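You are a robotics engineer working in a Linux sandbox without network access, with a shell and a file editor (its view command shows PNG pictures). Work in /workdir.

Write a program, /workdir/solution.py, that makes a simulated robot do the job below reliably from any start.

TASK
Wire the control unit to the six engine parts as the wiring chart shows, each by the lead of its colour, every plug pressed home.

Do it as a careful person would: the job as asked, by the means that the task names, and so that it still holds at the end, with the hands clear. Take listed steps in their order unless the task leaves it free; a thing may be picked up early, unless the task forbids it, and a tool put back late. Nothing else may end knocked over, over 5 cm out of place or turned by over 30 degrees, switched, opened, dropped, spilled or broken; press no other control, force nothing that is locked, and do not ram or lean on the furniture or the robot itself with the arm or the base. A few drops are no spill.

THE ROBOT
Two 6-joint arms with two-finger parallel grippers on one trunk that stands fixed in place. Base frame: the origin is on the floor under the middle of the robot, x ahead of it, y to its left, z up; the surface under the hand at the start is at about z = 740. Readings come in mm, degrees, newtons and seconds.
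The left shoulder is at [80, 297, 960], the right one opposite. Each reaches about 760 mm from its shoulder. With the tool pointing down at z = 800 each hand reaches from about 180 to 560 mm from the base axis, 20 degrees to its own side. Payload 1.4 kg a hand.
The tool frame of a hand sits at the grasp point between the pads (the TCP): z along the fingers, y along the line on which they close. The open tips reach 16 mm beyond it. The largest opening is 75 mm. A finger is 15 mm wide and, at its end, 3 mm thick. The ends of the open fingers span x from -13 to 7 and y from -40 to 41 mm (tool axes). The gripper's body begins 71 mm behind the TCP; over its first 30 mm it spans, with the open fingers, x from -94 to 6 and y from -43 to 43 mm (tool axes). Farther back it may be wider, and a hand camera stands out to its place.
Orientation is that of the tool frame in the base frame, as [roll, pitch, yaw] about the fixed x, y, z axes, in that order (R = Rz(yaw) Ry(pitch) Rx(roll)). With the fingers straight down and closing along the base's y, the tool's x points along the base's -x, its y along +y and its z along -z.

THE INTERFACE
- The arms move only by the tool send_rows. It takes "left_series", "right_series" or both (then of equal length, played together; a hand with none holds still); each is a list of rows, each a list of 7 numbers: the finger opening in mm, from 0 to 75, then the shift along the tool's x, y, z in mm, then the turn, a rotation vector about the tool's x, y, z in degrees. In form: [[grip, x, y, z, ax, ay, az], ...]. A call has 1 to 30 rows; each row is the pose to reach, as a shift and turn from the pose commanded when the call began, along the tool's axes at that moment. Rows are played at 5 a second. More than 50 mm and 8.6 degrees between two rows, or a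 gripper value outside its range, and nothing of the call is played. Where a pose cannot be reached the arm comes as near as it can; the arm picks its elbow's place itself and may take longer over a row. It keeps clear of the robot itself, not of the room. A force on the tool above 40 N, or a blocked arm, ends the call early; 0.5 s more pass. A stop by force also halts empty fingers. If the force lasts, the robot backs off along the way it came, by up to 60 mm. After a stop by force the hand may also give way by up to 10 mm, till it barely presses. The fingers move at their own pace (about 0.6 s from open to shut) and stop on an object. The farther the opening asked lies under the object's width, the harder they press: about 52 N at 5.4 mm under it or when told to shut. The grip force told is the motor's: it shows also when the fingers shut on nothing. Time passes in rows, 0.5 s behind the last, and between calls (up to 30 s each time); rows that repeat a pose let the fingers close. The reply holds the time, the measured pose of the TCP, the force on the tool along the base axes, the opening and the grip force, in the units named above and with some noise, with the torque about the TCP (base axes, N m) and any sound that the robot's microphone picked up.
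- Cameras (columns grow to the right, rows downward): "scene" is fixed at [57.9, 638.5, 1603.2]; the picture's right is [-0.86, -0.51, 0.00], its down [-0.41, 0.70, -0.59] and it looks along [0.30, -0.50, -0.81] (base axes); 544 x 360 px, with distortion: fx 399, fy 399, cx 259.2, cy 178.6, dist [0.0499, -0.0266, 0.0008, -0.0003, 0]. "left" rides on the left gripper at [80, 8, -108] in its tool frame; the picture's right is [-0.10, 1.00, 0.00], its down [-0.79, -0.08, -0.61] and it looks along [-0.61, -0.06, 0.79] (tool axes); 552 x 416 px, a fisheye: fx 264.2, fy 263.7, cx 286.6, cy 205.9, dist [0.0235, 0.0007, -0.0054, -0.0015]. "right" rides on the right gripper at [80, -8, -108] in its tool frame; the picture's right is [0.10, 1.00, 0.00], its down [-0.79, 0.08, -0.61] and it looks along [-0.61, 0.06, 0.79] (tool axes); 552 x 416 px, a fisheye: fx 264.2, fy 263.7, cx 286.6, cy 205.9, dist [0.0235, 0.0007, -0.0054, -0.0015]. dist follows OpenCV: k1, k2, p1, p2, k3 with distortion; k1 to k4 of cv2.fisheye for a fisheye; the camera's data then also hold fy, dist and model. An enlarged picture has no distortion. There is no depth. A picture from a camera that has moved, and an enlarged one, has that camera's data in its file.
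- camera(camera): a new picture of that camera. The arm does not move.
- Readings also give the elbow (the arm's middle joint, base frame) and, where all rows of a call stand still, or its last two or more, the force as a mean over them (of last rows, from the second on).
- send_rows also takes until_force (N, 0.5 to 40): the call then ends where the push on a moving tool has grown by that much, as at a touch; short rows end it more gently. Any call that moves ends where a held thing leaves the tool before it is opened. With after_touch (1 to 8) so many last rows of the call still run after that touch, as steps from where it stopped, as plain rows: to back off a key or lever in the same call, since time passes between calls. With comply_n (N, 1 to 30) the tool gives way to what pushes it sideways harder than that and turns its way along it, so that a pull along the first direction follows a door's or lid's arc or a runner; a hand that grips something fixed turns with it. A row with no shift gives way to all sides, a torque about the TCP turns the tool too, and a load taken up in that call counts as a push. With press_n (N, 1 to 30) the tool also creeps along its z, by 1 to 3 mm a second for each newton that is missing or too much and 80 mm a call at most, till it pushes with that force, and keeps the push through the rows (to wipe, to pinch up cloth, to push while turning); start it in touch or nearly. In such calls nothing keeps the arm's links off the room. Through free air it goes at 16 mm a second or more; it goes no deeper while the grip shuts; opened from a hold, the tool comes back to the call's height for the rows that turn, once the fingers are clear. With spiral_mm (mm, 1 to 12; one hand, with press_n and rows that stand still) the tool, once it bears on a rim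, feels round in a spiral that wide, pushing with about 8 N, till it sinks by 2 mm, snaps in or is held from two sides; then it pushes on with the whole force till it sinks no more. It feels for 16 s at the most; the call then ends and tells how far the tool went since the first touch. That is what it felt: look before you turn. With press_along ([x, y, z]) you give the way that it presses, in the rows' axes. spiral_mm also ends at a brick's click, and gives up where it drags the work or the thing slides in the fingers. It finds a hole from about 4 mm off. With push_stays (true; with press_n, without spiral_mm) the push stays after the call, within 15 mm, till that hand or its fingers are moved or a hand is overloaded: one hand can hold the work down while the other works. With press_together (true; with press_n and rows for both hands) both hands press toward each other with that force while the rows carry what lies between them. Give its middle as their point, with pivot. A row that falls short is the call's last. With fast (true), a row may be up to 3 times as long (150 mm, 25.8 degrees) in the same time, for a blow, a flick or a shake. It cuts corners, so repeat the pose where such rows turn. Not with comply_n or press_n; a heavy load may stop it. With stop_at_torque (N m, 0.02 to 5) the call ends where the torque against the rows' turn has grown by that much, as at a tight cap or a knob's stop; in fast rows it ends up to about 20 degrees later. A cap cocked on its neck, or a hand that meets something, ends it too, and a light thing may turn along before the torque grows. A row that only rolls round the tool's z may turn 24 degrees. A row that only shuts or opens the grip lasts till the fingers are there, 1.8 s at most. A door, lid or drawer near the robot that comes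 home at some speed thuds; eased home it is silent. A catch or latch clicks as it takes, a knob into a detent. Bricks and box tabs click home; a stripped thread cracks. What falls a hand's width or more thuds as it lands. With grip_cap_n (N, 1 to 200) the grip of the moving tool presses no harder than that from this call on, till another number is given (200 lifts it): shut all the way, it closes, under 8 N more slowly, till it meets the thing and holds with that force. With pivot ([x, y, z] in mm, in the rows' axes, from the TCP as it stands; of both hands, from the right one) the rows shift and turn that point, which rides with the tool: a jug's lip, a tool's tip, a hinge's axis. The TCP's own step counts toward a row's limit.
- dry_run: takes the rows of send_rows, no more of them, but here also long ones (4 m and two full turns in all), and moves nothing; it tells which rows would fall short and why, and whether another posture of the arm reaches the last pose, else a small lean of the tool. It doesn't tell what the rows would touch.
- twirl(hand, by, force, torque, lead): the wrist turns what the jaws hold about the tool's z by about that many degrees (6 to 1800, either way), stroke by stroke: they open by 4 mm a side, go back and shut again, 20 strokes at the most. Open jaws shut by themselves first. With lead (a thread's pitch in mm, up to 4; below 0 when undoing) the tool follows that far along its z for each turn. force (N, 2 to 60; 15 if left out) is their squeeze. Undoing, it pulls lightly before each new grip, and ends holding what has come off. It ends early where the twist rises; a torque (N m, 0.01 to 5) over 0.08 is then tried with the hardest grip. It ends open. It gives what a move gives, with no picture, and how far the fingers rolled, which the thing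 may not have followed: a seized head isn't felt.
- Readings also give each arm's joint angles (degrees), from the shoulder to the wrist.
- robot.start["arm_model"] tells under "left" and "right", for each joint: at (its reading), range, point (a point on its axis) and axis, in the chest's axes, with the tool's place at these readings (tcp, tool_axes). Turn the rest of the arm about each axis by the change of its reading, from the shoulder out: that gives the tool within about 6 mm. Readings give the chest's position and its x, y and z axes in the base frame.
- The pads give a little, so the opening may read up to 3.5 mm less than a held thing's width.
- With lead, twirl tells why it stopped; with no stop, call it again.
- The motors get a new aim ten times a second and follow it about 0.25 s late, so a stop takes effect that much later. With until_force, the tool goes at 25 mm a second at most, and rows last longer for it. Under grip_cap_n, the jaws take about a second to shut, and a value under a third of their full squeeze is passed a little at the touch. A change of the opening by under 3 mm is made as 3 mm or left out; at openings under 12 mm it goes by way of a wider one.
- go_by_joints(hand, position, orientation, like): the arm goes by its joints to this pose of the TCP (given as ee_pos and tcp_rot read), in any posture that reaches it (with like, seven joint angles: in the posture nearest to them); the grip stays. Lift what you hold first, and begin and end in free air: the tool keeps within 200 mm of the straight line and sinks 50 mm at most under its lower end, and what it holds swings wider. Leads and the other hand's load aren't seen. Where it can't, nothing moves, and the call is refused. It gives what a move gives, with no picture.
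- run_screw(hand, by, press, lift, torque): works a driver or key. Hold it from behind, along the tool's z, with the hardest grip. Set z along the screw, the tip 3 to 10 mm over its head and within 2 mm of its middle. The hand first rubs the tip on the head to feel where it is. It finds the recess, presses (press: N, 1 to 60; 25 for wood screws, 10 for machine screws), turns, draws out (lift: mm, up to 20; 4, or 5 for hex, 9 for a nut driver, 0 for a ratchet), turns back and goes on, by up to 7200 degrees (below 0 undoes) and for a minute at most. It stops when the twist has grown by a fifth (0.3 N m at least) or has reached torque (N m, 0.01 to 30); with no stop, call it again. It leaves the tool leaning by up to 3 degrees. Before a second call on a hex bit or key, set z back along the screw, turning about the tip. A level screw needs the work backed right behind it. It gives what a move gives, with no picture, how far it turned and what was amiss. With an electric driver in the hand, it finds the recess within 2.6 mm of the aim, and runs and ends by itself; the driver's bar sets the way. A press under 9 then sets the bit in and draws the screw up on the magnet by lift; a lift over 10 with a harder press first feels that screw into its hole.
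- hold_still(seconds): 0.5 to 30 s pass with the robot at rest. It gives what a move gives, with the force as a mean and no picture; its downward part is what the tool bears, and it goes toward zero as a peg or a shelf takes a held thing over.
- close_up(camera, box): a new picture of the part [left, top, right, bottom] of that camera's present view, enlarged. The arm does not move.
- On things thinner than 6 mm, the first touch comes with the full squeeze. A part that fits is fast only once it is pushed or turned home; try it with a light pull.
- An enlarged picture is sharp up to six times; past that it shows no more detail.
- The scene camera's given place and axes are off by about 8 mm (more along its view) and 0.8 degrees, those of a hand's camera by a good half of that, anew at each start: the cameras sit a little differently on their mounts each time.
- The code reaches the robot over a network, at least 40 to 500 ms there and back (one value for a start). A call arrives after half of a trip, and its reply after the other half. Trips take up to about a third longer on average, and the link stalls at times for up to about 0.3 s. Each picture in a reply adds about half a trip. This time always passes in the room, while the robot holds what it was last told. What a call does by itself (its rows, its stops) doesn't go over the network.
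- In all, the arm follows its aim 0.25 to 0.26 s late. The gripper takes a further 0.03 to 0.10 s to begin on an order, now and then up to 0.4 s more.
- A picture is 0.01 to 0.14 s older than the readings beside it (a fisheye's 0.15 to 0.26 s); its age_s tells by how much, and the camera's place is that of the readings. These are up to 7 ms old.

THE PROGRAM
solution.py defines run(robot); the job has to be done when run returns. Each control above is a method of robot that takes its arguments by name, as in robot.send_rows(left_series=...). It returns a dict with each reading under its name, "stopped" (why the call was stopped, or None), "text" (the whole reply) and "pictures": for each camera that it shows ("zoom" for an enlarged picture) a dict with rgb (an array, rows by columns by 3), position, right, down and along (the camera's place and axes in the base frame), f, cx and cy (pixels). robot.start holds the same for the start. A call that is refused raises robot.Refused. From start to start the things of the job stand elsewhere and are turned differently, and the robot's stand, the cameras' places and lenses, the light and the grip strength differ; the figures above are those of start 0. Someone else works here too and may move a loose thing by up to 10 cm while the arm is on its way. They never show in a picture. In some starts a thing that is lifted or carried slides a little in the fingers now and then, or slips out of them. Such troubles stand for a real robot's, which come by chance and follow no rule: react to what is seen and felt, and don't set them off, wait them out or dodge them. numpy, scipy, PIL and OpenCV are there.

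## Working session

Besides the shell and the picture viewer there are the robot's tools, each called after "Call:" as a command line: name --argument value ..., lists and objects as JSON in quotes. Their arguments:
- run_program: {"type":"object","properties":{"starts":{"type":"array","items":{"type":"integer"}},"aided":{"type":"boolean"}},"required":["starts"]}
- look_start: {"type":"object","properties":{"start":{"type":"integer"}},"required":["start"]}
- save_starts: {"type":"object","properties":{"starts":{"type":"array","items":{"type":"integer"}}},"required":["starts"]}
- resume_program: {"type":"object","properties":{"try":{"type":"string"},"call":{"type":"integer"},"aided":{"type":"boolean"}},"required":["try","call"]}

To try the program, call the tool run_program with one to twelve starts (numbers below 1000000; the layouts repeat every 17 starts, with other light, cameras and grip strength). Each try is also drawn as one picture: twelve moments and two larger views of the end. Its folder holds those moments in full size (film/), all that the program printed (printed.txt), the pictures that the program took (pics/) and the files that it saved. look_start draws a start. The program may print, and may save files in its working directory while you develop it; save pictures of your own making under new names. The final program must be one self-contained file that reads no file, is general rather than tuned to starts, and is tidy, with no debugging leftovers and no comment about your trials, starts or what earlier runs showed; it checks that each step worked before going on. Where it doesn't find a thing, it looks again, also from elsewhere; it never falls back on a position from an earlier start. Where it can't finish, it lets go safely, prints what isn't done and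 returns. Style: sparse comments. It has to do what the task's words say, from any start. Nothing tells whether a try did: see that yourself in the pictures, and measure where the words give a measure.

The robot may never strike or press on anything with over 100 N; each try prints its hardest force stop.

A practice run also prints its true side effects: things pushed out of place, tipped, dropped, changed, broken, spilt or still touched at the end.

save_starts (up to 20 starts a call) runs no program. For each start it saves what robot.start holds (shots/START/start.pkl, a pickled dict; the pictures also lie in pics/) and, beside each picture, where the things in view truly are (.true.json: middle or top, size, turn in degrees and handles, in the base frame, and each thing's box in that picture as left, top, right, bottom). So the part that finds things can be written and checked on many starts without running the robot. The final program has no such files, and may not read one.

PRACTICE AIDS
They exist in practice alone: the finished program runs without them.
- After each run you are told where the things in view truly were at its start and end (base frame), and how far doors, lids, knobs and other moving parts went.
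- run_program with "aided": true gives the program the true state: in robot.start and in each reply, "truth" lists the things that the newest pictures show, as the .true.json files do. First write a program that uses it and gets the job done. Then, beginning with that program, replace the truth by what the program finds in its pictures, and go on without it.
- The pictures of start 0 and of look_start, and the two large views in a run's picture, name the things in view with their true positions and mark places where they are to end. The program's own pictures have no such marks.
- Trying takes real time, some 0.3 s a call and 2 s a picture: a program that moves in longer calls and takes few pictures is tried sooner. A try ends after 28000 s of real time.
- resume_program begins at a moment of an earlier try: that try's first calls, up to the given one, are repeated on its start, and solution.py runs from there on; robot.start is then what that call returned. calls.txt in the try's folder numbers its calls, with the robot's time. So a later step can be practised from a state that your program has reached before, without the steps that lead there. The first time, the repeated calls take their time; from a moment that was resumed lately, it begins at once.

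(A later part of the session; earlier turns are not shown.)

View /workdir/v/m.png

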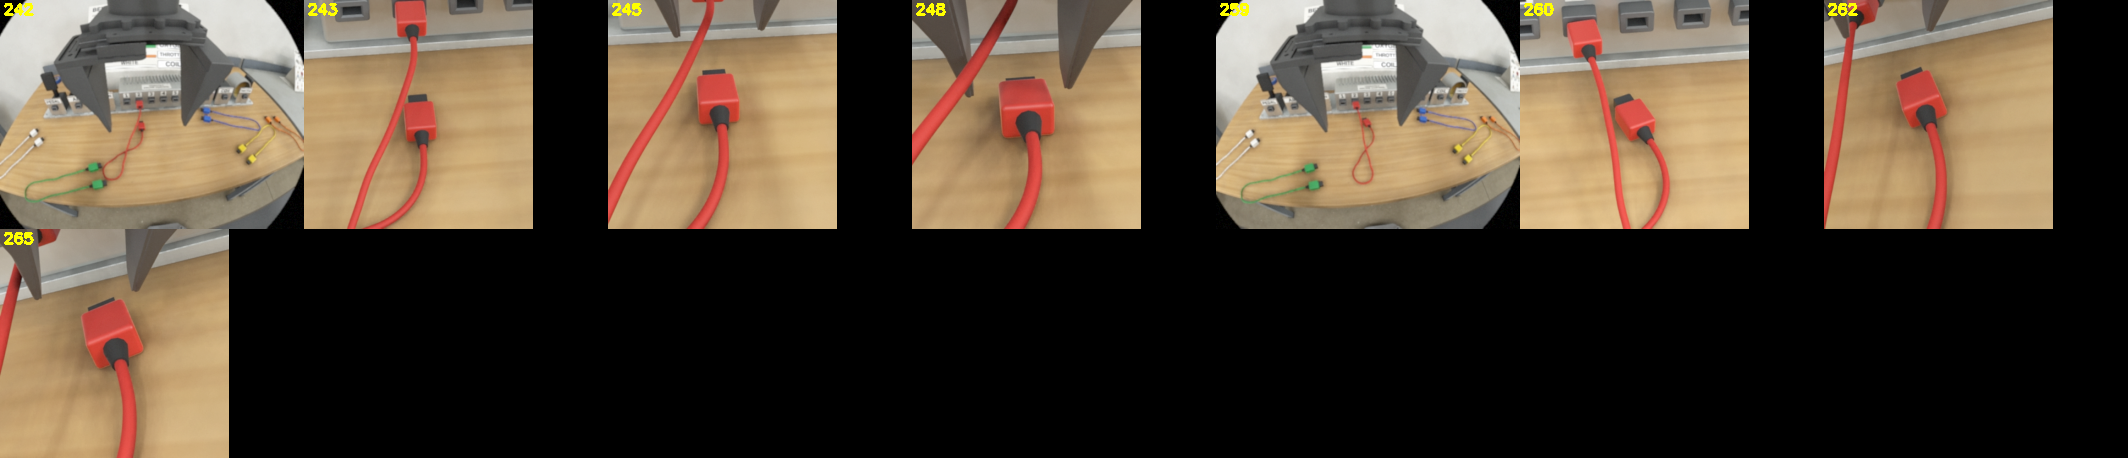

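```bash
cd /workdir && ./build.sh && wc -l solution.py src/*.py && cat build.sh && ls old
```

```text
2334 solution.py
  2334 solution.py
   142 src/a_base.py
   215 src/b_view.py
   100 src/c_bench.py
   141 src/d_plug.py
   272 src/e_arm.py
   109 src/f_room.py
   121 src/g_map.py
    63 src/h_find.py
   192 src/i_plan.py
   270 src/j_lay.py
   621 src/k_job.py
    88 src/z_dev.py
  4668 total
#!/bin/bash
# usage: build.sh [extra file]  -> dev build
cd /workdir; cat src/[a-y]_*.py $1 src/z_dev.py > solution.py; python3 -m py_compile solution.py && wc -l solution.py
ba.py
ba2.py
ba3.py
dev.py
kin.py
sheet.py
src
src016
src020
src023
src027
src029
src030
src031
src038
t1.py
t2.py
t3.py
t4.py
t5.py
t6.py
```

```bash
cd /workdir && cat src/a_base.py src/b_view.py src/c_bench.py
```

```text
"""Wires the control unit to the six engine parts, one plug at a time.

Lengths are in mm and angles in radians. The bench frame has its origin in the
middle of the row of socket mouths, x into the sockets and z up. A plug's frame
has its origin in the middle of its body, x along its nose and y across its width.
"""
from collections import Counter, namedtuple
from contextlib import suppress
from functools import partial
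from itertools import islice

import cv2
import numpy as np
from scipy.ndimage import gaussian_filter1d
from scipy.spatial import ConvexHull
from scipy.spatial.transform import Rotation

DEG = np.pi / 180
TABLE = 740.
SOCKET_HEIGHT = 47.
SOCKETS = {'PEDAL': 362., 'AIR': 266., 'OXYGEN': 176., '1': 100., '2': 60., '3': 20., '4': -20.,
           '5': -60., '6': -100., 'CRANK': -176., 'COIL': -258., 'THROTTLE': -362.}
CHART = {'blue': ('1', 'AIR'), 'red': ('2', 'PEDAL'), 'yellow': ('3', 'CRANK'),
         'green': ('4', 'OXYGEN'), 'orange': ('5', 'THROTTLE'), 'white': ('6', 'COIL')}
COLOURS = {name: colour for colour, names in CHART.items() for name in names}
BODY = np.array([12., 10., 7.])
NOSE_TIP = 22.
WOOD = np.array([170., 125., 72.])
X, Y, Z = np.eye(3)


class Trouble(Exception):
    """A step did not work; the caller looks again and retries."""


# ---------------------------------------------------------------- geometry

def norm(v, **kw):
    return np.linalg.norm(v, axis=-1, **kw)


def unit(v):
    return v / np.maximum(norm(v, keepdims=True), 1e-12)


def ramp(v, zero, one):
    return np.clip((v - zero) / (one - zero), 0, 1)


def wrap(angle):
    return (angle + np.pi) % (2 * np.pi) - np.pi


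def turn(v):
    return cv2.Rodrigues(np.asarray(v, float))[0]


def about(axis, angle):
    c, s = np.cos(angle), np.sin(angle)
    return np.array((((1, 0, 0), (0, c, -s), (0, s, c)), ((c, 0, s), (0, 1, 0), (-s, 0, c)), ((c, -s, 0), (s, c, 0), (0, 0, 1)))[axis])


def turn_of(R):
    return Rotation.from_matrix(R).as_rotvec()


def frame(R=None, p=(0, 0, 0)):
    T = np.eye(4)
    T[:3, 3] = p
    if R is not None:
        T[:3, :3] = R
    return T


def inv(T):
    return frame(T[:3, :3].T, -T[:3, :3].T @ T[:3, 3])


def apply(T, P):
    return np.asarray(P, float) @ T[:3, :3].T + T[:3, 3]


def shifted(T, d):
    return frame(T[:3, :3], T[:3, 3] + d)


def nudged(T, x):
    return T @ frame(turn(x[3:]), x[:3])


def difference(A, B):
    """The shift and turn, in A's axes, that lead from A to B."""
    D = inv(A) @ B
    return np.r_[D[:3, 3], turn_of(D[:3, :3])]


def heading_of(T):
    return np.arctan2(T[1, 0], T[0, 0])


def tool_axes(heading, tilt):
    """Fingers down, then swung forward by tilt; the camera trails behind."""
    return turn(Z * heading) @ turn(-Y * tilt) @ np.diag([-1., 1, -1])


def corners(lo, hi):
    return np.array([(x, y, z) for x in (lo[0], hi[0]) for y in (lo[1], hi[1]) for z in (lo[2], hi[2])], float)


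def planes_of(points):
    return np.unique(ConvexHull(points).equations.round(6), axis=0)


def hidden(P, eye, planes, margin=0.):
    """Which points a convex solid hides from the eye."""
    start = planes[:, :3] @ eye + planes[:, 3] - margin
    rate = (P - eye) @ planes[:, :3].T
    t = -start / np.where(np.abs(rate) < 1e-9, 1e-9, rate)
    enter = np.where(rate < 0, t, 0).max(-1).clip(0)
    return enter < np.where(rate >= 0, t, 1).min(-1).clip(None, 1)


def box_distance(P, lo, hi):
    d = np.maximum(np.subtract(lo, P), np.subtract(P, hi))
    return norm(np.maximum(d, 0)) + np.minimum(d.max(-1), 0)


# Cuts through a finger: tool z, the x of its sloping edge, its thickness.
FINGER = [(16, -4.3, 3), (-3, -22, 6.2), (-20, -38, 10.5), (-45, -66, 20), (-62, -94, 26)]
CAMERA_BODY = ((62, -26, -140), (108, 26, -94))
HAND_BODY = ((-96, -47, -250), (7, 47, -60))


def gripper_solids(width):
    solids = [corners(*HAND_BODY)]
    for side in (1, -1):
        for pair in zip(FINGER, FINGER[1:]):
            solids.append(np.array([(x, side * (width / 2 + y), z)
                                    for z, far, thick in pair for x in (7, far) for y in (0, thick)]))
    return solids


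# ---------------------------------------------------------------- pictures

def sample(image, uv):
    flat = np.asarray(uv, np.float32).reshape(-1, 2)
    padded = np.concatenate([flat, np.zeros((-len(flat) % 1024, 2), np.float32)]).reshape(-1, 1024, 2)
    out = cv2.remap(image, padded, None, cv2.INTER_LINEAR, borderMode=cv2.BORDER_REPLICATE)
    return out.reshape((-1,) + image.shape[2:])[:len(flat)].reshape(np.shape(uv)[:-1] + image.shape[2:])


# Where each hue begins, is sure from and to, and ends, in degrees.
HUES = {'red': (-35, -20, 8, 13), 'orange': (8, 13, 23, 27), 'wood': (23, 27, 37, 41), 'yellow': (37, 41, 60, 70),
        'green': (70, 95, 160, 180), 'blue': (190, 205, 250, 270)}


def likeness(rgb, colour):
    """From 0 to 1, how well balanced pixels fit a colour."""
    hue, saturation, value = cv2.cvtColor(np.float32(rgb).reshape(1, -1, 3), cv2.COLOR_RGB2HSV).T.reshape(3, *rgb.shape[:-1])
    if colour == 'white':
        return ramp(saturation, .28, .18) * ramp(value, 100, 145)
    if colour == 'dark':
        return ramp(saturation * value / (value + 10), .42, .27) * ramp(value, 150, 105)
    pale = .12 if colour == 'wood' else .35 if colour == 'yellow' else .22
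    return np.interp((hue + 60) % 360 - 60, HUES[colour], (0, 1, 1, 0)) * ramp(saturation, pale, pale + .14) * ramp(value, 25, 50)


class View:
    """A hand camera's picture, with its lens and the state of the hand."""

    def __init__(self, picture, arm):
        self.f = np.array([picture['f'], picture.get('fy', picture['f'])], float)
        self.c = np.array([picture['cx'], picture['cy']], float)
        self.k = np.array(picture['dist']) if picture.get('model') == 'fisheye' else None
        self.size = np.array(picture['rgb'].shape[1::-1])
        u, _, vt = np.linalg.svd(np.array([picture['right'], picture['down'], picture['along']]).T)
        self.reported = frame(u @ vt, picture['position'])
        self.arm, self.q, self.width = arm, arm.q.copy(), arm.width
        self.rgb = picture['rgb'].astype(np.float32)
        if arm.gain is not None:
            self.rgb *= arm.gain.astype(np.float32)
            small = self.rgb[::4, ::4]
            wood = (likeness(small, 'wood') > .8) & (small[..., 0] > 50) & (small[..., 2] < .6 * small[..., 0])
            if wood.mean() > .06:
                self.rgb *= np.float32(np.clip(WOOD[0] / np.median(small[wood][:, 0]), .6, 1.6))
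        self.gripper = [planes_of(solid) for solid in gripper_solids(self.width)]

    @property
    def pose(self):
        return self.arm.true_pose(self.q) @ self.arm.mount

    def distort(self, t):
        u = t * t
        return 1 + u * (self.k[0] + u * (self.k[1] + u * (self.k[2] + u * self.k[3])))

    def project(self, P):
        if self.k is None:
            return P[..., :2] / np.maximum(P[..., 2:], 1e-3) * self.f + self.c
        t = np.minimum(np.arctan2(norm(P[..., :2], keepdims=True), P[..., 2:]), 1.4)
        return unit(P[..., :2]) * t * self.distort(t) * self.f + self.c

    def rays(self, uv):
        p = (np.asarray(uv, float) - self.c) / self.f
        if self.k is None:
            return unit(np.concatenate([p, np.ones_like(p[..., :1])], -1))
        r = t = np.minimum(norm(p, keepdims=True), 1.25)
        for _ in range(5):
            t = r / self.distort(t)
        return np.concatenate([unit(p) * np.sin(t), np.cos(t)], -1)

    def sees(self, P, margin=1.):
        """Which points (camera frame) lie in the picture and clear of the gripper."""
        uv = self.project(P)
        seen = (uv > 3).all(-1) & (uv < self.size - 4).all(-1) & (P[..., 2] > .52 * norm(P))
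        if margin is not None:
            mount = self.arm.mount
            in_tool = apply(mount, P)
            for planes in self.gripper:
                seen &= ~hidden(in_tool, mount[:3, 3], planes, margin)
        return seen


# Edge samples are rows of ten: point, direction, outward side and kind.
DARK_INSIDE, LIGHT_INSIDE, METAL_INSIDE, PLUG_BODY, PLUG_DARK = range(5)


def line(a, b, outward, count, kind):
    a, b = np.asarray(a, float), np.asarray(b, float)
    rows = np.empty((count, 10))
    rows[:, :3] = a + (np.arange(count)[:, None] + .5) / count * (b - a)
    rows[:, 3:] = (*unit(b - a), *outward, kind)
    return rows


def rectangle(x, y, z, width, height, counts, kind):
    w, h = width / 2, height / 2
    return np.vstack([line((x, y - w + .8, z + s * h), (x, y + w - .8, z + s * h), s * Z, counts[0], kind) for s in (1, -1)]
                     + [line((x, y + s * w, z - h + .8), (x, y + s * w, z + h - .8), s * Y, counts[1], kind) for s in (1, -1)])


def outline(middle, half, radius, eye, counts, kind):
    """The silhouette of a rounded box as seen from the eye."""
    rows, inner, axes = [np.empty((0, 10))], np.subtract(half, radius), np.eye(3)
    for a, b, c in ((0, 1, 2), (1, 2, 0), (2, 0, 1)):
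        for sb, sc in ((1, 1), (1, -1), (-1, 1), (-1, -1)):
            edge = middle + sb * inner[b] * axes[b] + sc * inner[c] * axes[c]
            v = eye - edge
            if counts[a] and (v[b] * sb > radius) != (v[c] * sc > radius):
                reach = np.arccos(min(radius / np.hypot(v[b], v[c]), 1))
                angles = np.arctan2(v[c], v[b]) + np.array([reach, -reach])
                angle = angles[np.argmax(np.cos(angles) * sb + np.sin(angles) * sc)]
                n, d = np.cos(angle) * axes[b] + np.sin(angle) * axes[c], (inner[a] - .3) * axes[a]
                rows.append(line(edge + radius * n - d, edge + radius * n + d, n, counts[a], kind))
    return np.vstack(rows)


def edge_profiles(view, T, edges, reach, colour):
    """Each edge's place in the picture, its normal, and the edge strength along that normal."""
    P, R = apply(T, edges[:, :3]), T[:3, :3]
    uv = view.project(P)
    along = unit(view.project(P + .2 * edges[:, 3:6] @ R.T) - uv)
    normal = along[:, ::-1] * [1, -1]
    normal *= np.sign(np.sum(normal * (view.project(P + .2 * edges[:, 6:9] @ R.T) - uv), 1, keepdims=True))
    steps = np.arange(-2 * reach - 6, 2 * reach + 7) / 2
    spread = np.array([-1., 0, 1])[:, None] * (1 if view.k is not None else 2)
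    rgb = sample(view.rgb, uv[:, None, None] + steps[:, None, None] * normal[:, None, None]
                 + spread * along[:, None, None]).mean(2)
    slope = 2 * gaussian_filter1d(np.log(rgb + 60), 1.5, axis=1, order=1)
    kind = edges[:, 9, None]
    if colour is None:
        strength = np.select([kind == DARK_INSIDE, kind == LIGHT_INSIDE],
                             [slope.mean(2), -slope[..., 2]], 2 * (slope[..., 0] - slope[..., 2]))
    else:
        inside = np.where(kind == PLUG_BODY, likeness(rgb, colour), likeness(rgb, 'dark'))
        strength = norm(slope) * np.roll(inside, 5, 1) * (1 - .8 * np.roll(inside, -5, 1))
    return uv, normal, steps[6:-6], strength[:, 6:-6]


def fit_edges(view, T, edges_for, spread, reaches, colour=None, prior=None):
    """Refines a pose (camera frame) against a model's edges.

    Returns the pose, the information on it and the share of edges that fit."""
    prior = T if prior is None else prior
    stiffness = np.diag(1 / np.square(spread))
    for reach in reaches:
        edges = edges_for(T)
        if len(edges) < 12:
            return T, np.zeros((6, 6)), 0.
        uv, normal, steps, strength = edge_profiles(view, T, edges, int(np.ceil(reach)) + 1, colour)
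        rows = np.arange(len(edges))
        peak = 1 + (np.minimum(strength, .12 + .1 * strength) * np.exp(-.7 * (steps / reach) ** 2))[:, 1:-1].argmax(1)
        for _ in range(3):
            peak = np.clip(peak + np.argmax([strength[rows, peak + s] for s in (-1, 0, 1)], 0) - 1, 1, len(steps) - 2)
        a, b, c = (strength[rows, peak + s] for s in (-1, 0, 1))
        found = uv + normal * (steps[peak] + .5 * np.clip(.5 * (a - c) / np.minimum(a - 2 * b + c, -1e-9), -1, 1))[:, None]
        trust = ramp(b, .008, .03)

        def misfit(pose):
            return np.sum((view.project(apply(pose, edges[:, :3])) - found) * normal, 1)

        scale = max(reach / 3, .5)
        for _ in range(4):
            r = misfit(T)
            J = np.array([(misfit(nudged(T, e)) - r) / 1e-4 for e in np.eye(6) * 1e-4]).T
            weight = trust / (1 + (r / scale) ** 2) ** 2 / (2 * scale) ** 2
            information = J.T @ (J * weight[:, None])
            T = nudged(T, np.linalg.solve(information + stiffness, stiffness @ difference(T, prior) - J.T @ (weight * r)))
    return T, information, float(np.mean((np.abs(misfit(T)) < 2 * scale) * trust))


def best_shift(view, T, edges, reach, colour=None, depths=(0,)):
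    """Moves a model across and along the line of sight so that the most edges fall on edges in the picture."""
    if len(edges) < 12:
        return T
    middle = apply(T, edges[:, :3]).mean(0)
    centre, scales = view.project(middle), -np.array(depths) / (norm(middle) + depths)
    growth = np.abs(scales).max() * norm(view.project(apply(T, edges[:, :3])) - centre).max()
    uv, normal, steps, strength = edge_profiles(view, T, edges, int(1.5 * reach + growth) + 2, colour)
    strength = gaussian_filter1d(np.clip(strength, 0, .08), 1 + reach / 8, axis=1)
    grid = np.stack(np.meshgrid(*2 * [np.linspace(-reach, reach, 33)]), -1).reshape(-1, 2)
    offsets = grid @ normal.T + scales[:, None, None] * np.sum((uv - centre) * normal, 1)
    score = strength[np.arange(len(edges)), np.rint(2 * (offsets - steps[0])).astype(int)].sum(-1)
    depth, shift = np.unravel_index((score * (1 - .1 * (norm(grid) / reach) ** 2)).argmax(), score.shape)
    a, b = view.rays([centre, centre + grid[shift]])
    return frame(turn(np.cross(a, b))) @ shifted(T, a * depths[depth])


def finger_edges(width, eye):
    rows = []
    for s in (1, -1):
        y = s * width / 2
        rows += [line((7, y + s * 2.97, 15), (7, y + s * 6.02, -2), s * Y, 10, DARK_INSIDE),
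                 line((7, y + s * 6.42, -5), (7, y + s * 9.52, -18), s * Y, 6, DARK_INSIDE),
                 line((7, y + s * .5, 16), (7, y + s * 2, 16), Z, 6, DARK_INSIDE)]
        if s * eye[1] < width / 2 - 4:
            rows += [line((-5.25, y + s * .05, 15), (-24.7, y + s * .53, -6), -s * Y, 10, DARK_INSIDE),
                     line((5.5, y, 16), (-2.7, y, 16), -s * Y + .1 * Z, 4, DARK_INSIDE)]
    return np.vstack(rows)


def fit_fingers(view):
    """Where the camera sits in the tool frame, from a picture of the fingertips."""
    start = inv(view.arm.mount)

    def edges_for(T):
        edges = finger_edges(view.width, inv(T)[:3, 3])
        return edges[view.sees(apply(T, edges[:, :3]), None)]

    fits = []
    for depth in (0, -5, 5, -10, 10):
        T = shifted(start, Z * depth)
        T = shifted(start, best_shift(view, T, edges_for(T), 70)[:3, 3] - start[:3, 3])
        fits.append(fit_edges(view, T, edges_for, [8] * 3 + [.002] * 3, (12, 8, 5, 3, 2), prior=start))
    T, _, share = max(fits, key=lambda fit: fit[2])
    return inv(T)[:3, 3], share


# ---------------------------------------------------------------- the bench in pictures

PLUG_SOLID = planes_of(corners((-22, -10, -7), (12, 10, 7)))
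SOCKET_SOLID = planes_of(corners((0, -12, -9), (14, 12, 9)))
BENCH_EDGES = np.vstack(
    [rectangle(13.9, y, 21, 18.15, 16.15, (4, 4), LIGHT_INSIDE) if name.isdigit()
     else rectangle(13.8, y, 24, 64.15, 17.15, (10, 4), LIGHT_INSIDE) for name, y in SOCKETS.items()]
    + [line((7, -390, -47), (7, 390, -47), -Z, 70, METAL_INSIDE)])


def bench_edges(view, T, plugs):
    """The bench's visible edges; plugs are the poses (bench frame) of plugs in front of it."""
    eye = inv(T)[:3, 3]
    near = [y for y in SOCKETS.values() if norm(eye - Y * y) < 480]
    rows = [BENCH_EDGES]
    for y in near:
        rows.append(outline(np.array([7.93, y, 0]), (7.93, 12.15, 9.23), 3, eye, (3, 6, 4), DARK_INSIDE))
        if view.k is None:
            rows.append(rectangle(2.45, y, 0, 13.2, 7.2, (4, 2), DARK_INSIDE)[4:])
    edges = np.vstack(rows)
    sight = unit(eye - edges[:, :3])
    edges = edges[(norm(eye - edges[:, :3]) < 480) & (sight[:, 0] < -.3) & view.sees(apply(T, edges[:, :3]), 1.5)]
    seen = np.ones(len(edges), bool)
    for y in near:
        own = (edges[:, 9] == DARK_INSIDE) & (np.abs(edges[:, 1] - y) < 15)
        seen &= own | ~hidden(edges[:, :3] - Y * y, eye - Y * y, SOCKET_SOLID, .5)
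    for plug in plugs:
        seen &= ~hidden(apply(inv(plug), edges[:, :3]), apply(inv(plug), eye), PLUG_SOLID, 1.)
    return edges[seen]


def fit_bench(view, T, plugs=(), slack=6.):
    """Refines the bench's pose in the camera frame; slack is how far off it may be."""
    def edges_for(pose):
        return bench_edges(view, pose, plugs)

    edges = edges_for(T)
    if len(edges) < 16:
        return T, np.zeros((6, 6)), 0.
    middle = frame(p=np.median(edges[:, :3], 0))
    reach = slack * view.f[0] / np.percentile(norm(apply(T, edges[:, :3])), 30)
    start = best_shift(view, T, edges, reach)

    def centred(pose):
        rows = edges_for(pose @ inv(middle))
        rows[:, :3] -= middle[:3, 3]
        return rows

    reaches = (5, 4, 3, 2, 1.5) if view.k is not None else (10, 6, 4, 3, 2)
    pose, information, share = fit_edges(view, start @ middle, centred, [slack] * 3 + [slack / 250] * 3, reaches,
                                         prior=T @ middle)
    lever = np.eye(6)
    lever[:3, 3:] = np.cross(middle[:3, 3], np.eye(3))
    return pose @ inv(middle), lever.T @ information @ lever, share


def search_bench(view):
    """Finds the bench in a wide picture with no guess of where it stands."""
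    grey = np.log(cv2.GaussianBlur(view.rgb.mean(2), (0, 0), 1.5) + 20)
    dark = cv2.morphologyEx(grey, cv2.MORPH_BLACKHAT, np.ones((27, 27), np.uint8))
    dark = cv2.GaussianBlur(dark * likeness(cv2.GaussianBlur(view.rgb, (0, 0), 1.5), 'dark'), (0, 0), 3)
    rows, columns = np.nonzero((dark == cv2.dilate(dark, np.ones((13, 13), np.uint8))) & (dark > .2))
    camera, level = view.pose, TABLE + SOCKET_HEIGHT
    eye, rays = camera[:3, 3], view.rays(np.c_[columns, rows])
    lines = rays @ camera[:3, :3].T
    spots = eye + lines * ((level - eye[2]) / np.minimum(lines[:, 2], -.05))[:, None]
    keep = np.nonzero(view.sees(rays * 300, 4.) & (norm(spots - eye) < 700) & (spots[:, 0] > 350))[0]
    keep = keep[np.argsort(-dark[rows[keep], columns[keep]])][:30]
    ys = np.array(list(SOCKETS.values()))
    first, second = (index.ravel() for index in np.triu_indices(len(ys), 2))
    guesses = []
    for a in keep:
        for b in keep:
            if not 70 < spots[a, 1] - spots[b, 1] < 450 or abs(spots[a, 0] - spots[b, 0]) > 160:
                continue
            for ratio in np.linspace(.86, 1.16, 7):
                step = (spots[a] - eye) - (spots[b] - eye) * ratio
                scale = (ys[first] - ys[second]) / norm(step)
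                way = unit(step)
                for i in np.nonzero(np.abs(np.log(scale * ratio ** .5)) < .22)[0] if abs(way[2]) < .12 and way[1] > .85 else ():
                    inward = unit(np.cross(way, Z))
                    guesses.append(frame(np.c_[inward, way, np.cross(inward, way)],
                                         eye + (spots[a] - eye) * scale[i] - way * ys[first[i]] - 3 * inward))
    if not guesses:
        return None
    poses = inv(camera) @ np.array(guesses)
    mouths = np.c_[np.full(len(ys), 3.), ys, np.zeros(len(ys))]
    places = np.einsum('nij,kj->nki', poses[:, :3, :3], np.r_[mouths, mouths + (11, 20, 0), mouths + (11, 0, -24)])
    values = sample(np.minimum(dark, .5), view.project(places + poses[:, None, :3, 3])).reshape(len(poses), 3, -1)
    score = np.clip(values[:, 0] - values[:, 1:].mean(1), -.1, .3).sum(1)
    fits = []
    for _ in range(8):
        best = score.argmax()
        fits.append(fit_bench(view, poses[best], slack=12))
        score[norm(poses[:, :3, 3] - poses[best, :3, 3]) < 14] = -np.inf
    T, _, _ = max(fits, key=lambda fit: fit[2])
    fits = [fit_bench(view, T @ frame(p=Y * shift), slack=8) for shift in (0, 40, -40, 80, -80)]
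    return max(fits, key=lambda fit: fit[2])
```

```bash
cd /workdir && cat src/d_plug.py src/e_arm.py
```

```text
# ---------------------------------------------------------------- plugs in pictures

def ring(x, radius):
    angles = np.arange(8) * np.pi / 4
    return np.c_[np.full(8, x), radius * np.cos(angles), radius * np.sin(angles)]


# The convex pieces of a plug from its cable to its nose: where each ends, its corners, whether it is coloured.
PLUG_PIECES = [(-22, np.r_[ring(-30, 2.3), ring(-22, 2.3)], True), (-12, np.r_[ring(-22, 3.2), ring(-12, 5)], False),
               (12, corners(.5 - BODY, BODY - .5), True), (22, corners((12, -6.5, -3.5), (22, 6.5, 3.5)), False)]
BODY_SOLID = planes_of(corners(-BODY, BODY))
TAIL_SOLID = planes_of(np.r_[ring(-40, 3), ring(-22, 3.4), ring(-12, 5.2)])
NOSE_SOLID = planes_of(PLUG_PIECES[3][1])


def plug_edges(view, T, seated=False):
    eye = inv(T)[:3, 3]
    body = outline(np.zeros(3), (12.1, 10.03, 7.05), 1.75, eye, (12, 12, 7), PLUG_BODY)
    body = body[~hidden(body[:, :3], eye, TAIL_SOLID, .5) & ~hidden(body[:, :3], eye, NOSE_SOLID, -.1)]
    rows = [np.empty((0, 10))]
    if not seated:
        rows += [outline(X * 16, (5.95, 6.55, 3.5), radius, eye, counts, PLUG_DARK) for radius, counts in ((0, (5, 0, 0)), (1.2, (0, 7, 0)))]
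    facing, offset = np.arctan2(eye[2], eye[1]), np.hypot(eye[1], eye[2])
    span = np.arccos(np.clip((5 + .175 * (eye[0] + 12)) / offset, -1, 1))
    if .1 < span < 3:
        for angle in (facing + span, facing - span):
            u = np.cos(angle) * Y + np.sin(angle) * Z
            rows.append(line(5 * u - 12 * X, 3.25 * u - 22 * X, u, 5, PLUG_DARK))
    if eye[0] < -.3 * offset:
        for angle in facing + span * np.linspace(-.85, .85, 11):
            u = np.cos(angle) * Y + np.sin(angle) * Z
            rows.append(np.r_[4.95 * u - 12.1 * X, np.cross(X, u), u, PLUG_DARK][None])
    dark = np.vstack(rows)
    dark = dark[(np.abs(dark[:, 0]) > 12) & ~hidden(dark[:, :3] + .7 * dark[:, 6:9] * (dark[:, :1] > 0), eye, BODY_SOLID)]
    edges = np.r_[body, dark[(dark[:, 0] < 21) | (np.abs(dark[:, 1]) < 5.3)]]
    return edges[view.sees(apply(T, edges[:, :3]), .2)]


class Patch:
    """A small square of a picture round a point, resampled for matching whole plugs."""

    def __init__(self, view, point, colour, half=42., count=70):
        self.view, self.count = view, count
        across = unit(np.cross(Y, point))
        self.axes = np.array([across, np.cross(unit(point), across), unit(point)])
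        self.f = norm(point) * count / (2 * half)
        grid = (np.stack(np.meshgrid(*2 * [np.arange(count)]), -1) - count / 2) / self.f
        points = np.dstack([grid, np.ones((count, count))]) @ self.axes * norm(point)
        blur = .4 * view.f[0] / self.f
        rgb = sample(cv2.GaussianBlur(view.rgb, (0, 0), blur) if blur > 1 else view.rgb, view.project(points))
        self.seen = view.sees(points, .5).astype(np.float32)
        self.coloured = likeness(rgb, colour).astype(np.float32)
        self.dark = likeness(rgb, 'dark').astype(np.float32)

    def labels(self, T):
        """0 for background, then 1 to 4 for the plug's pieces."""
        labels, eye_x = np.zeros((self.count,) * 2, np.uint8), inv(T)[0, 3]
        nearest = min(sum(eye_x > piece[0] for piece in PLUG_PIECES), 3)
        for i in sorted(range(4), key=lambda i: -abs(i - nearest)):
            P = apply(T, PLUG_PIECES[i][1]) @ self.axes.T
            uv = np.rint(16 * (P[:, :2] / P[:, 2:] * self.f + self.count / 2)).astype(np.int32)
            cv2.fillConvexPoly(labels, cv2.convexHull(uv), i + 1, shift=4)
        return labels

    def match(self, T, reach):
        """How well a plug fits near this pose, up to 1, and the pose moved to where it fits best."""
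        labels = self.labels(T)
        rim = (cv2.dilate(labels, np.ones((7, 7), np.uint8)) > 0) & (labels == 0)
        rim &= cv2.dilate((labels == 1).astype(np.uint8), np.ones((9, 9), np.uint8)) == 0
        body, dark = (labels == 3) + .7 * (labels == 1), (labels == 2) | (labels == 4)
        pad = int(np.ceil(reach * self.f / norm(T[:3, 3])))
        total = 0
        for image, weights in ((2 * self.coloured - 1, body), (2 * self.dark - 1, 1.3 * dark),
                               (self.coloured, -.9 * rim - .5 * dark), (self.dark, -.3 * rim)):
            total = total + cv2.matchTemplate(np.pad(image * self.seen, pad), weights.astype(np.float32), cv2.TM_CCORR)
        row, column = np.unravel_index(total.argmax(), total.shape)
        step = np.array([column - pad, row - pad]) @ self.axes[:2] * norm(T[:3, 3]) / self.f
        return total.max() / (body.sum() + 1.3 * dark.sum()), shifted(T, step)


def lying(place, heading, pitch=0., roll=0., lift=0.):
    """The pose of a plug that rests on the table, or this much above it."""
    R = about(2, heading) @ about(1, pitch) @ about(0, roll)
    return frame(R, (*place[:2], TABLE + lift + np.abs(R[2]) @ (BODY - 1.5) + 1.5))


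def at_height(camera, point, z):
    """Where the line of sight through a point (camera frame) reaches a height."""
    way = camera[:3, :3] @ unit(point)
    return camera[:3, 3] + way * (z - camera[2, 3]) / min(way[2], -.02)


def match_lying(view, point, colour, reach):
    """The best fits of a plug near a point, lying flat and lying anyhow: their scores and poses (camera frame)."""
    camera = view.pose
    patch = Patch(view, apply(inv(camera), point), colour, 34. + reach)

    def attempt(point, state, reach):
        T = lying(X, *np.multiply(state, (DEG, DEG, DEG, 1)))
        T[:3, 3] = at_height(camera, point, T[2, 3])
        score, T = patch.match(inv(camera) @ T, reach)
        return score - np.abs(state[1:]) @ (.0012, .0008, .002), T, state

    def best(fits):
        return max(fits, key=lambda fit: fit[0])

    fits = [attempt(apply(inv(camera), point), np.array([heading, 0, 0, 0.]), reach) for heading in range(0, 360, 15)]
    first = best(fits)
    flat = best(attempt(first[1][:3, 3], first[2] + (change, 0, 0, 0), 3) for change in (-8, -4, 0, 4, 8))
    free = []
    for fit in flat, best(fit for fit in fits if np.cos((fit[2][0] - first[2][0]) * DEG) < .7):
        for index, changes in ((3, (6, 12, 20)), (2, (-25, 25, -50, 50, -70, 70, 90)), (1, (-12, 12, -25, 25)), (0, (-7, 7)),
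                               (2, (-12, 12)), (1, (-7, 7)), (3, (-3, 3)), (0, (-4, 4))):
            states = [fit[2] + change * np.eye(4)[index] for change in changes]
            fit = best([fit] + [attempt(fit[1][:3, 3], state, 3) for state in states if state[3] >= 0])
        free.append(fit)
    return flat[:2], best(free)[:2]


def match_held(view, T, colour):
    """The best fit of a plug that may have slid or tipped between the fingers: its score and pose."""
    patch = Patch(view, T[:3, 3], colour)
    fit = patch.match(T, 9)
    for changes in ((-20, -10, 10, 20), (-5, 5)):
        fits = [patch.match(fit[1] @ frame(about(1, change * DEG)), 4) for change in changes]
        fit = max([fit] + [(score - .03, pose) for score, pose in fits], key=lambda fit: fit[0])
    return fit


def fit_plug(view, T, colour, spread, slack=2., prior=None, seated=False):
    """Refines a plug's pose (camera frame) in an enlarged picture; returns it and the share of edges that fit."""
    def edges_for(pose):
        return plug_edges(view, pose, seated)

    size = view.f[0] / norm(T[:3, 3])
    start = best_shift(view, T, edges_for(T), slack * size, colour, np.linspace(-4, 4, 9) * slack)
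    reaches = np.maximum(size * np.array([1.4, 1, .7, .5, .35, .35]), 2)
    fit, _, share = fit_edges(view, frame(T[:3, :3], start[:3, 3]), edges_for, spread, reaches, colour, T if prior is None else prior)
    return fit, share


# ---------------------------------------------------------------- arms

JOINTS = [0, 1, 3, 4, 5, 6]
STIFFNESS = np.array([80, 80, 80, 10, 10, 10]) * 1000.
FRICTION = np.array([.26, .62, .62, .36, .4, .38]) * DEG
# An arm's errors: joint offsets, sag under load, the camera's shift and turn on its mount, a shift of the whole arm.
USUAL_ERRORS = np.r_[np.zeros(7), [.35 * DEG] * 3, np.zeros(11)]
ERROR_SPREAD = np.r_[[.4 * DEG] * 3, [3 * DEG] * 3, [.25 * DEG] * 6, [5.] * 3, [.5 * DEG] * 3, [20.] * 3]


class Arm:
    """One arm: its kinematics, what is known of its errors, and its motion.

    Joint angles are the motors' readings; poses are true ones unless named otherwise."""

    def __init__(self, robot, name):
        self.robot, self.name = robot, name
        self.side = 1 if name == 'left' else -1
        model = robot.start['arm_model'][name]
        points = np.array(model['point'])[JOINTS] + robot.start['chest position']
        self.signs = np.array([-self.side, 1, 1, 1, -self.side, -self.side])
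        self.zero = np.array([0, 0, 0, 0, 90, 0])
        self.limits = np.sort(self.angles(np.array(model['range']).T), 0)
        q = self.angles(model['at'])
        self.base = np.r_[points[0, :2], points[1, 2]]
        self.offset = norm(points[1] - self.base)
        self.upper, self.fore = norm(np.diff(points[1:4], axis=0))
        self.crook = q[1] + q[2] - np.arccos((points[3, 2] - points[2, 2]) / self.fore)
        self.link = (points[4] - points[3]) @ about(2, q[0]) @ about(1, q[1:4].sum()) @ Z
        self.reach = np.zeros(3)
        wrist = self.forward(q)
        self.reach = apply(inv(wrist), np.add(model['tcp'], robot.start['chest position'])) * (1, 0, 1)
        self.errors = USUAL_ERRORS.copy()
        self.gain = None
        self.read(robot.start)
        self.aim = self.q.copy()
        self.grip, self.synced, self.way = 75., False, np.zeros(6)
        self.partner, self.sounds = None, ''
        self.lens = View(robot.start['pictures'][name], self)
        self.given_mount = inv(self.forward(self.q)) @ self.lens.reported
        table = apply(inv(self.lens.reported), np.mgrid[240:450:5, -200:400:5, TABLE:TABLE + 1].reshape(3, -1).T)
        self.gain = WOOD / np.median(sample(self.lens.rgb, self.lens.project(table[self.lens.sees(table, 8.)])), 0)

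    def angles(self, degrees):
        return (np.asarray(degrees, float)[..., JOINTS] - self.zero) * self.signs * DEG

    def chain(self, q):
        """The tool's pose and each joint's point and axis."""
        R = about(2, q[0])
        shoulder = self.base + R[:, 0] * self.offset
        elbow = shoulder + R @ about(1, q[1])[:, 2] * self.upper
        pitch = elbow + R @ about(1, q[1] + q[2] - self.crook)[:, 2] * self.fore
        link = R @ about(1, q[1] + q[2] + q[3])
        wrist = pitch + link[:, 2] * self.link
        tool = link @ about(0, q[4]) @ about(2, q[5])
        return (frame(tool, wrist + tool @ self.reach), np.array([self.base, shoulder, elbow, pitch, wrist, wrist]),
                np.array([Z, R[:, 1], R[:, 1], R[:, 1], link[:, 0], tool[:, 2]]))

    def forward(self, q):
        return self.chain(q)[0]

    def jacobian(self, q, point):
        _, points, axes = self.chain(q)
        return np.r_[np.cross(axes, point - points).T, axes.T]

    def inverse(self, T):
        wrist = T[:3, 3] - T[:3, :3] @ self.reach - self.base
        azimuth = np.arctan2(wrist[1], wrist[0])
        M = about(2, -azimuth) @ T[:3, :3]
        pitch = np.arctan2(M[0, 2], M[2, 2]) % (2 * np.pi)
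        out = np.hypot(*wrist[:2]) - self.offset - self.link * np.sin(pitch)
        up = wrist[2] - self.link * np.cos(pitch)
        cosine = (out ** 2 + up ** 2 - self.upper ** 2 - self.fore ** 2) / (2 * self.upper * self.fore)
        bend = np.arccos(np.clip(cosine, -1, 1))
        lift = np.arctan2(out, up) - np.arctan2(self.fore * np.sin(bend), self.upper + self.fore * np.cos(bend))
        elbow = bend + self.crook
        return np.array([azimuth, lift, elbow, pitch - lift - elbow, -np.arcsin(np.clip(M[1, 2], -1, 1)),
                         np.arctan2(M[1, 0], M[1, 1])])

    def room(self, q):
        """The least angle left to a joint's limit, to a stretched elbow or to the robot's own body."""
        return min((q - self.limits[0]).min(), (self.limits[1] - q).min(), q[2] - self.crook - 14 * DEG,
                   146 * DEG - q[2], 61 * DEG + self.side * q[0])

    def motor(self, T):
        """The middle of the motor that stands out ahead of the wrist."""
        _, points, axes = self.chain(self.inverse(T))
        return points[4] - 75 * axes[4]

    def loads(self, q):
        T, points, axes = self.chain(q)
        lever = T[:3, 3] - T[:3, :3] @ self.reach / 2 - points
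        return (axes[:, 1] * lever[:, 0] - axes[:, 0] * lever[:, 1]) / 400

    def bent(self, q):
        return self.errors[:6] + self.errors[6:12] * self.loads(q)

    def true_pose(self, q):
        return shifted(self.forward(q + self.bent(q)), self.errors[18:])

    def solve(self, T):
        q = self.inverse(shifted(T, -self.errors[18:]))
        return q - self.bent(q - self.bent(q))

    @property
    def pose(self):
        return self.true_pose(self.q)

    @property
    def mount(self):
        return frame(turn(self.errors[15:18]) @ self.given_mount[:3, :3], self.given_mount[:3, 3] + self.errors[12:15])

    def read(self, reply):
        turned = Rotation.from_euler('xyz', reply[self.name + '_tcp_rot'], degrees=True).as_matrix()
        self.q = self.inverse(frame(turned, reply[self.name + '_ee_pos']))
        self.width = reply[self.name + '_width']
        self.force = np.array(reply[self.name + '_force'])
        self.readings = [float(angle) for angle in reply[self.name + '_joint angles']]

    def call(self, control, **arguments):
        try:
            reply = getattr(self.robot, control)(**arguments)
        except self.robot.Refused as refusal:
            raise Trouble(f'the {self.name} arm refused: {refusal}') from None
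        self.sounds += str(reply.get('heard') or '')
        if reply.get('heard'): log('HEARD', reply['heard'])
        return reply

    def heard(self, sound):
        """Whether this sound has come since the last time of asking."""
        came, self.sounds = sound in self.sounds, self.sounds.replace(sound, '')
        return came

    def play(self, aims, grip=None, **options):
        """Commands these joint angles, one a row."""
        self.grip = self.grip if grip is None else grip
        aims = [step for a, b in zip([self.aim] + aims, aims) for step in self.steps(a, b, 40)]
        for first in range(0, len(aims), 30):
            part, start = aims[first:first + 30], self.forward(self.aim)
            rows = [[float(v) for v in (self.grip, *difference(start, self.forward(q)) / (1, 1, 1, DEG, DEG, DEG))] for q in part]
            reply = self.call('send_rows', **{self.name + '_series': rows}, **options)
            self.read(reply)
            self.aim = part[-1].copy()
            if reply['stopped'] or 'out of reach' in reply['text']:
                for arm in (self, self.partner) if reply['stopped'] else (self,):
                    arm.read(reply)
                    arm.aim, arm.synced = arm.q.copy(), False
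                raise Trouble(f'the {self.name} arm stopped short: {reply["stopped"] or "out of reach"}')

    def sync(self):
        """Rows count from the commanded pose, so after a stop it is set anew, in free air."""
        T = self.forward(self.q)
        turned = Rotation.from_matrix(T[:3, :3]).as_euler('xyz', degrees=True)
        q = self.q
        reply = self.call('go_by_joints', hand=self.name, position=T[:3, 3].tolist(), orientation=turned.tolist(), like=self.readings)
        self.read(reply)
        self.aim, self.synced = q, not reply['stopped']

    def steps(self, start, end, stride):
        """Joint angles from start to end, with the tool moving by stride (mm) at most."""
        move = difference(self.forward(start), self.forward(end))
        count = int(max(norm(move[:3]), 300 * norm(move[3:]), 300 * np.abs(end - start).max()) / stride) + 1
        return [start + (end - start) * k / count for k in range(1, count + 1)]

    def follow(self, path, grip=None, stride=30., rest=0):
        """Moves through these joint angles, aiming ahead by what friction holds each joint back."""
        aims, at = [], self.q
        for q in path:
            self.way = np.where(np.abs(q - at) > .3 * DEG, np.sign(q - at), self.way)
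            aims += [step + self.way * FRICTION for step in self.steps(at, q, stride)]
            at = q
        self.play(aims + aims[-1:] * rest, grip)

    def glide(self, T, grip=None, stride=5.):
        q = self.solve(T)
        if self.room(q) < -2 * DEG:
            raise Trouble(f'the {self.name} arm cannot reach that far')
        self.follow([q], grip, stride)

    def creep(self, shift, stride=3.):
        """Shifts the command without turning it, so that joints which keep their direction keep their lag."""
        start, count = self.forward(self.aim), int(norm(shift) / stride) + 1
        self.play([self.inverse(shifted(start, shift * k / count)) for k in range(1, count + 1)])

    def settle(self, point):
        """Creeps on down to a point, unless something is in the way."""
        for _ in range(3):
            miss = point - self.pose[:3, 3]
            if norm(miss * (1, 1, 1.6)) < 2.5 or self.pose[2, 3] - self.true_pose(self.aim)[2, 3] > 14:
                break
            self.creep(miss)

    def leaning(self, q, point, force):
        """The aim at which the soft joints, standing at q, press a point of the tool with this force."""
        return q + self.jacobian(q, apply(self.forward(q), point))[:3].T @ force / STIFFNESS

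    def set_grip(self, grip, force=200):
        self.play([self.aim] * 4, grip, grip_cap_n=force)

    def look(self):
        return View(self.call('camera', camera=self.name)['pictures'][self.name], self)

    def zoom(self, point, half):
        """An enlarged picture of what lies within half (mm) of a point in the camera frame."""
        u, v = self.lens.project(np.asarray(point, float))
        reach = max(half * self.lens.f[0] / norm(point), 44)
        width, height = self.lens.size
        u, v = np.clip(u, reach, width - reach), np.clip(v, reach, height - reach)
        box = [int(round(value)) for value in (u - reach, v - reach, u + reach, v + reach)]
        return View(self.call('close_up', camera=self.name, box=box)['pictures']['zoom'], self)


class Calibration:
    """The bench's place and both arms' errors, from every sight of the bench so far."""

    PLAY = .15 * DEG

    def __init__(self, arms):
        self.arms, self.sights, self.fingers = arms, [], {}
        self.bench = None

    def count(self, arm):
        return sum(sight[0] is arm for sight in self.sights)

    def add(self, view, T, information):
        if self.bench is None:
            seen = view.pose @ T
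            self.bench = frame(turn(Z * heading_of(seen)), (*seen[:2, 3], TABLE + SOCKET_HEIGHT))
        covariance = 2 * np.linalg.inv(information + 1e-6 * np.eye(6))
        covariance[4, 4] += (1.5 * DEG) ** 2
        self.sights.append((view.arm, view.q, T, covariance))
        self.update(4 if self.count(view.arm) < 6 else 1)

    def update(self, rounds):
        size = len(USUAL_ERRORS)
        for _ in range(rounds):
            spread = np.r_[1e3, 1e3, 1, ERROR_SPREAD, ERROR_SPREAD]
            A = np.diag(1 / spread ** 2)
            b = np.concatenate([np.zeros(3)] + [USUAL_ERRORS - arm.errors for arm in self.arms]) / spread ** 2
            for n, arm in enumerate(self.arms):
                own = 3 + n * size + np.arange(size)
                for J, r, weight in self.evidence(arm):
                    index = np.r_[:3, own]
                    A[np.ix_(index, index)] += J.T @ weight @ J
                    b[index] += J.T @ weight @ r
            step = np.linalg.solve(A, b)
            self.bench = frame(turn(Z * step[2]) @ self.bench[:3, :3], self.bench[:3, 3] + (*step[:2], 0))
            for arm, change in zip(self.arms, step[3:].reshape(2, -1)):
                arm.errors = arm.errors + change

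    def evidence(self, arm):
        """Each measurement's derivatives (by the bench's place and the arm's errors), misfit and weight."""
        q = arm.lens.q
        read = arm.forward(q)[:3, 3]
        joints = arm.jacobian(q, read)[:3]
        yield (np.c_[np.zeros((3, 3)), joints, joints * arm.loads(q), np.zeros((3, 6)), np.eye(3)],
               read - arm.true_pose(q)[:3, 3], np.eye(3) / 6 ** 2)
        if arm in self.fingers:
            yield np.eye(24)[15:18], self.fingers[arm] - arm.mount[:3, 3], np.eye(3) / .3 ** 2
        for q, T, covariance in (sight[1:] for sight in self.sights if sight[0] is arm):
            tool = arm.true_pose(q)
            camera = tool @ arm.mount
            seen, axes = camera @ T, tool[:3, :3]
            back = np.kron(np.eye(2), seen[:3, :3].T)
            joints = back @ arm.jacobian(q + arm.bent(q), seen[:3, 3] - arm.errors[18:])
            mount = back @ np.block([[axes, np.cross(axes.T, seen[:3, 3] - camera[:3, 3]).T], [np.zeros((3, 3)), axes]])
            weight = np.linalg.inv(covariance + self.PLAY ** 2 * joints @ joints.T)
            r = difference(seen, self.bench)
            yield (np.c_[-back[:, [0, 1, 5]], joints, joints * arm.loads(q), mount, back[:, :3]], r,
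                   weight / (1 + r @ weight @ r / 30 * (self.count(arm) > 5)))
```

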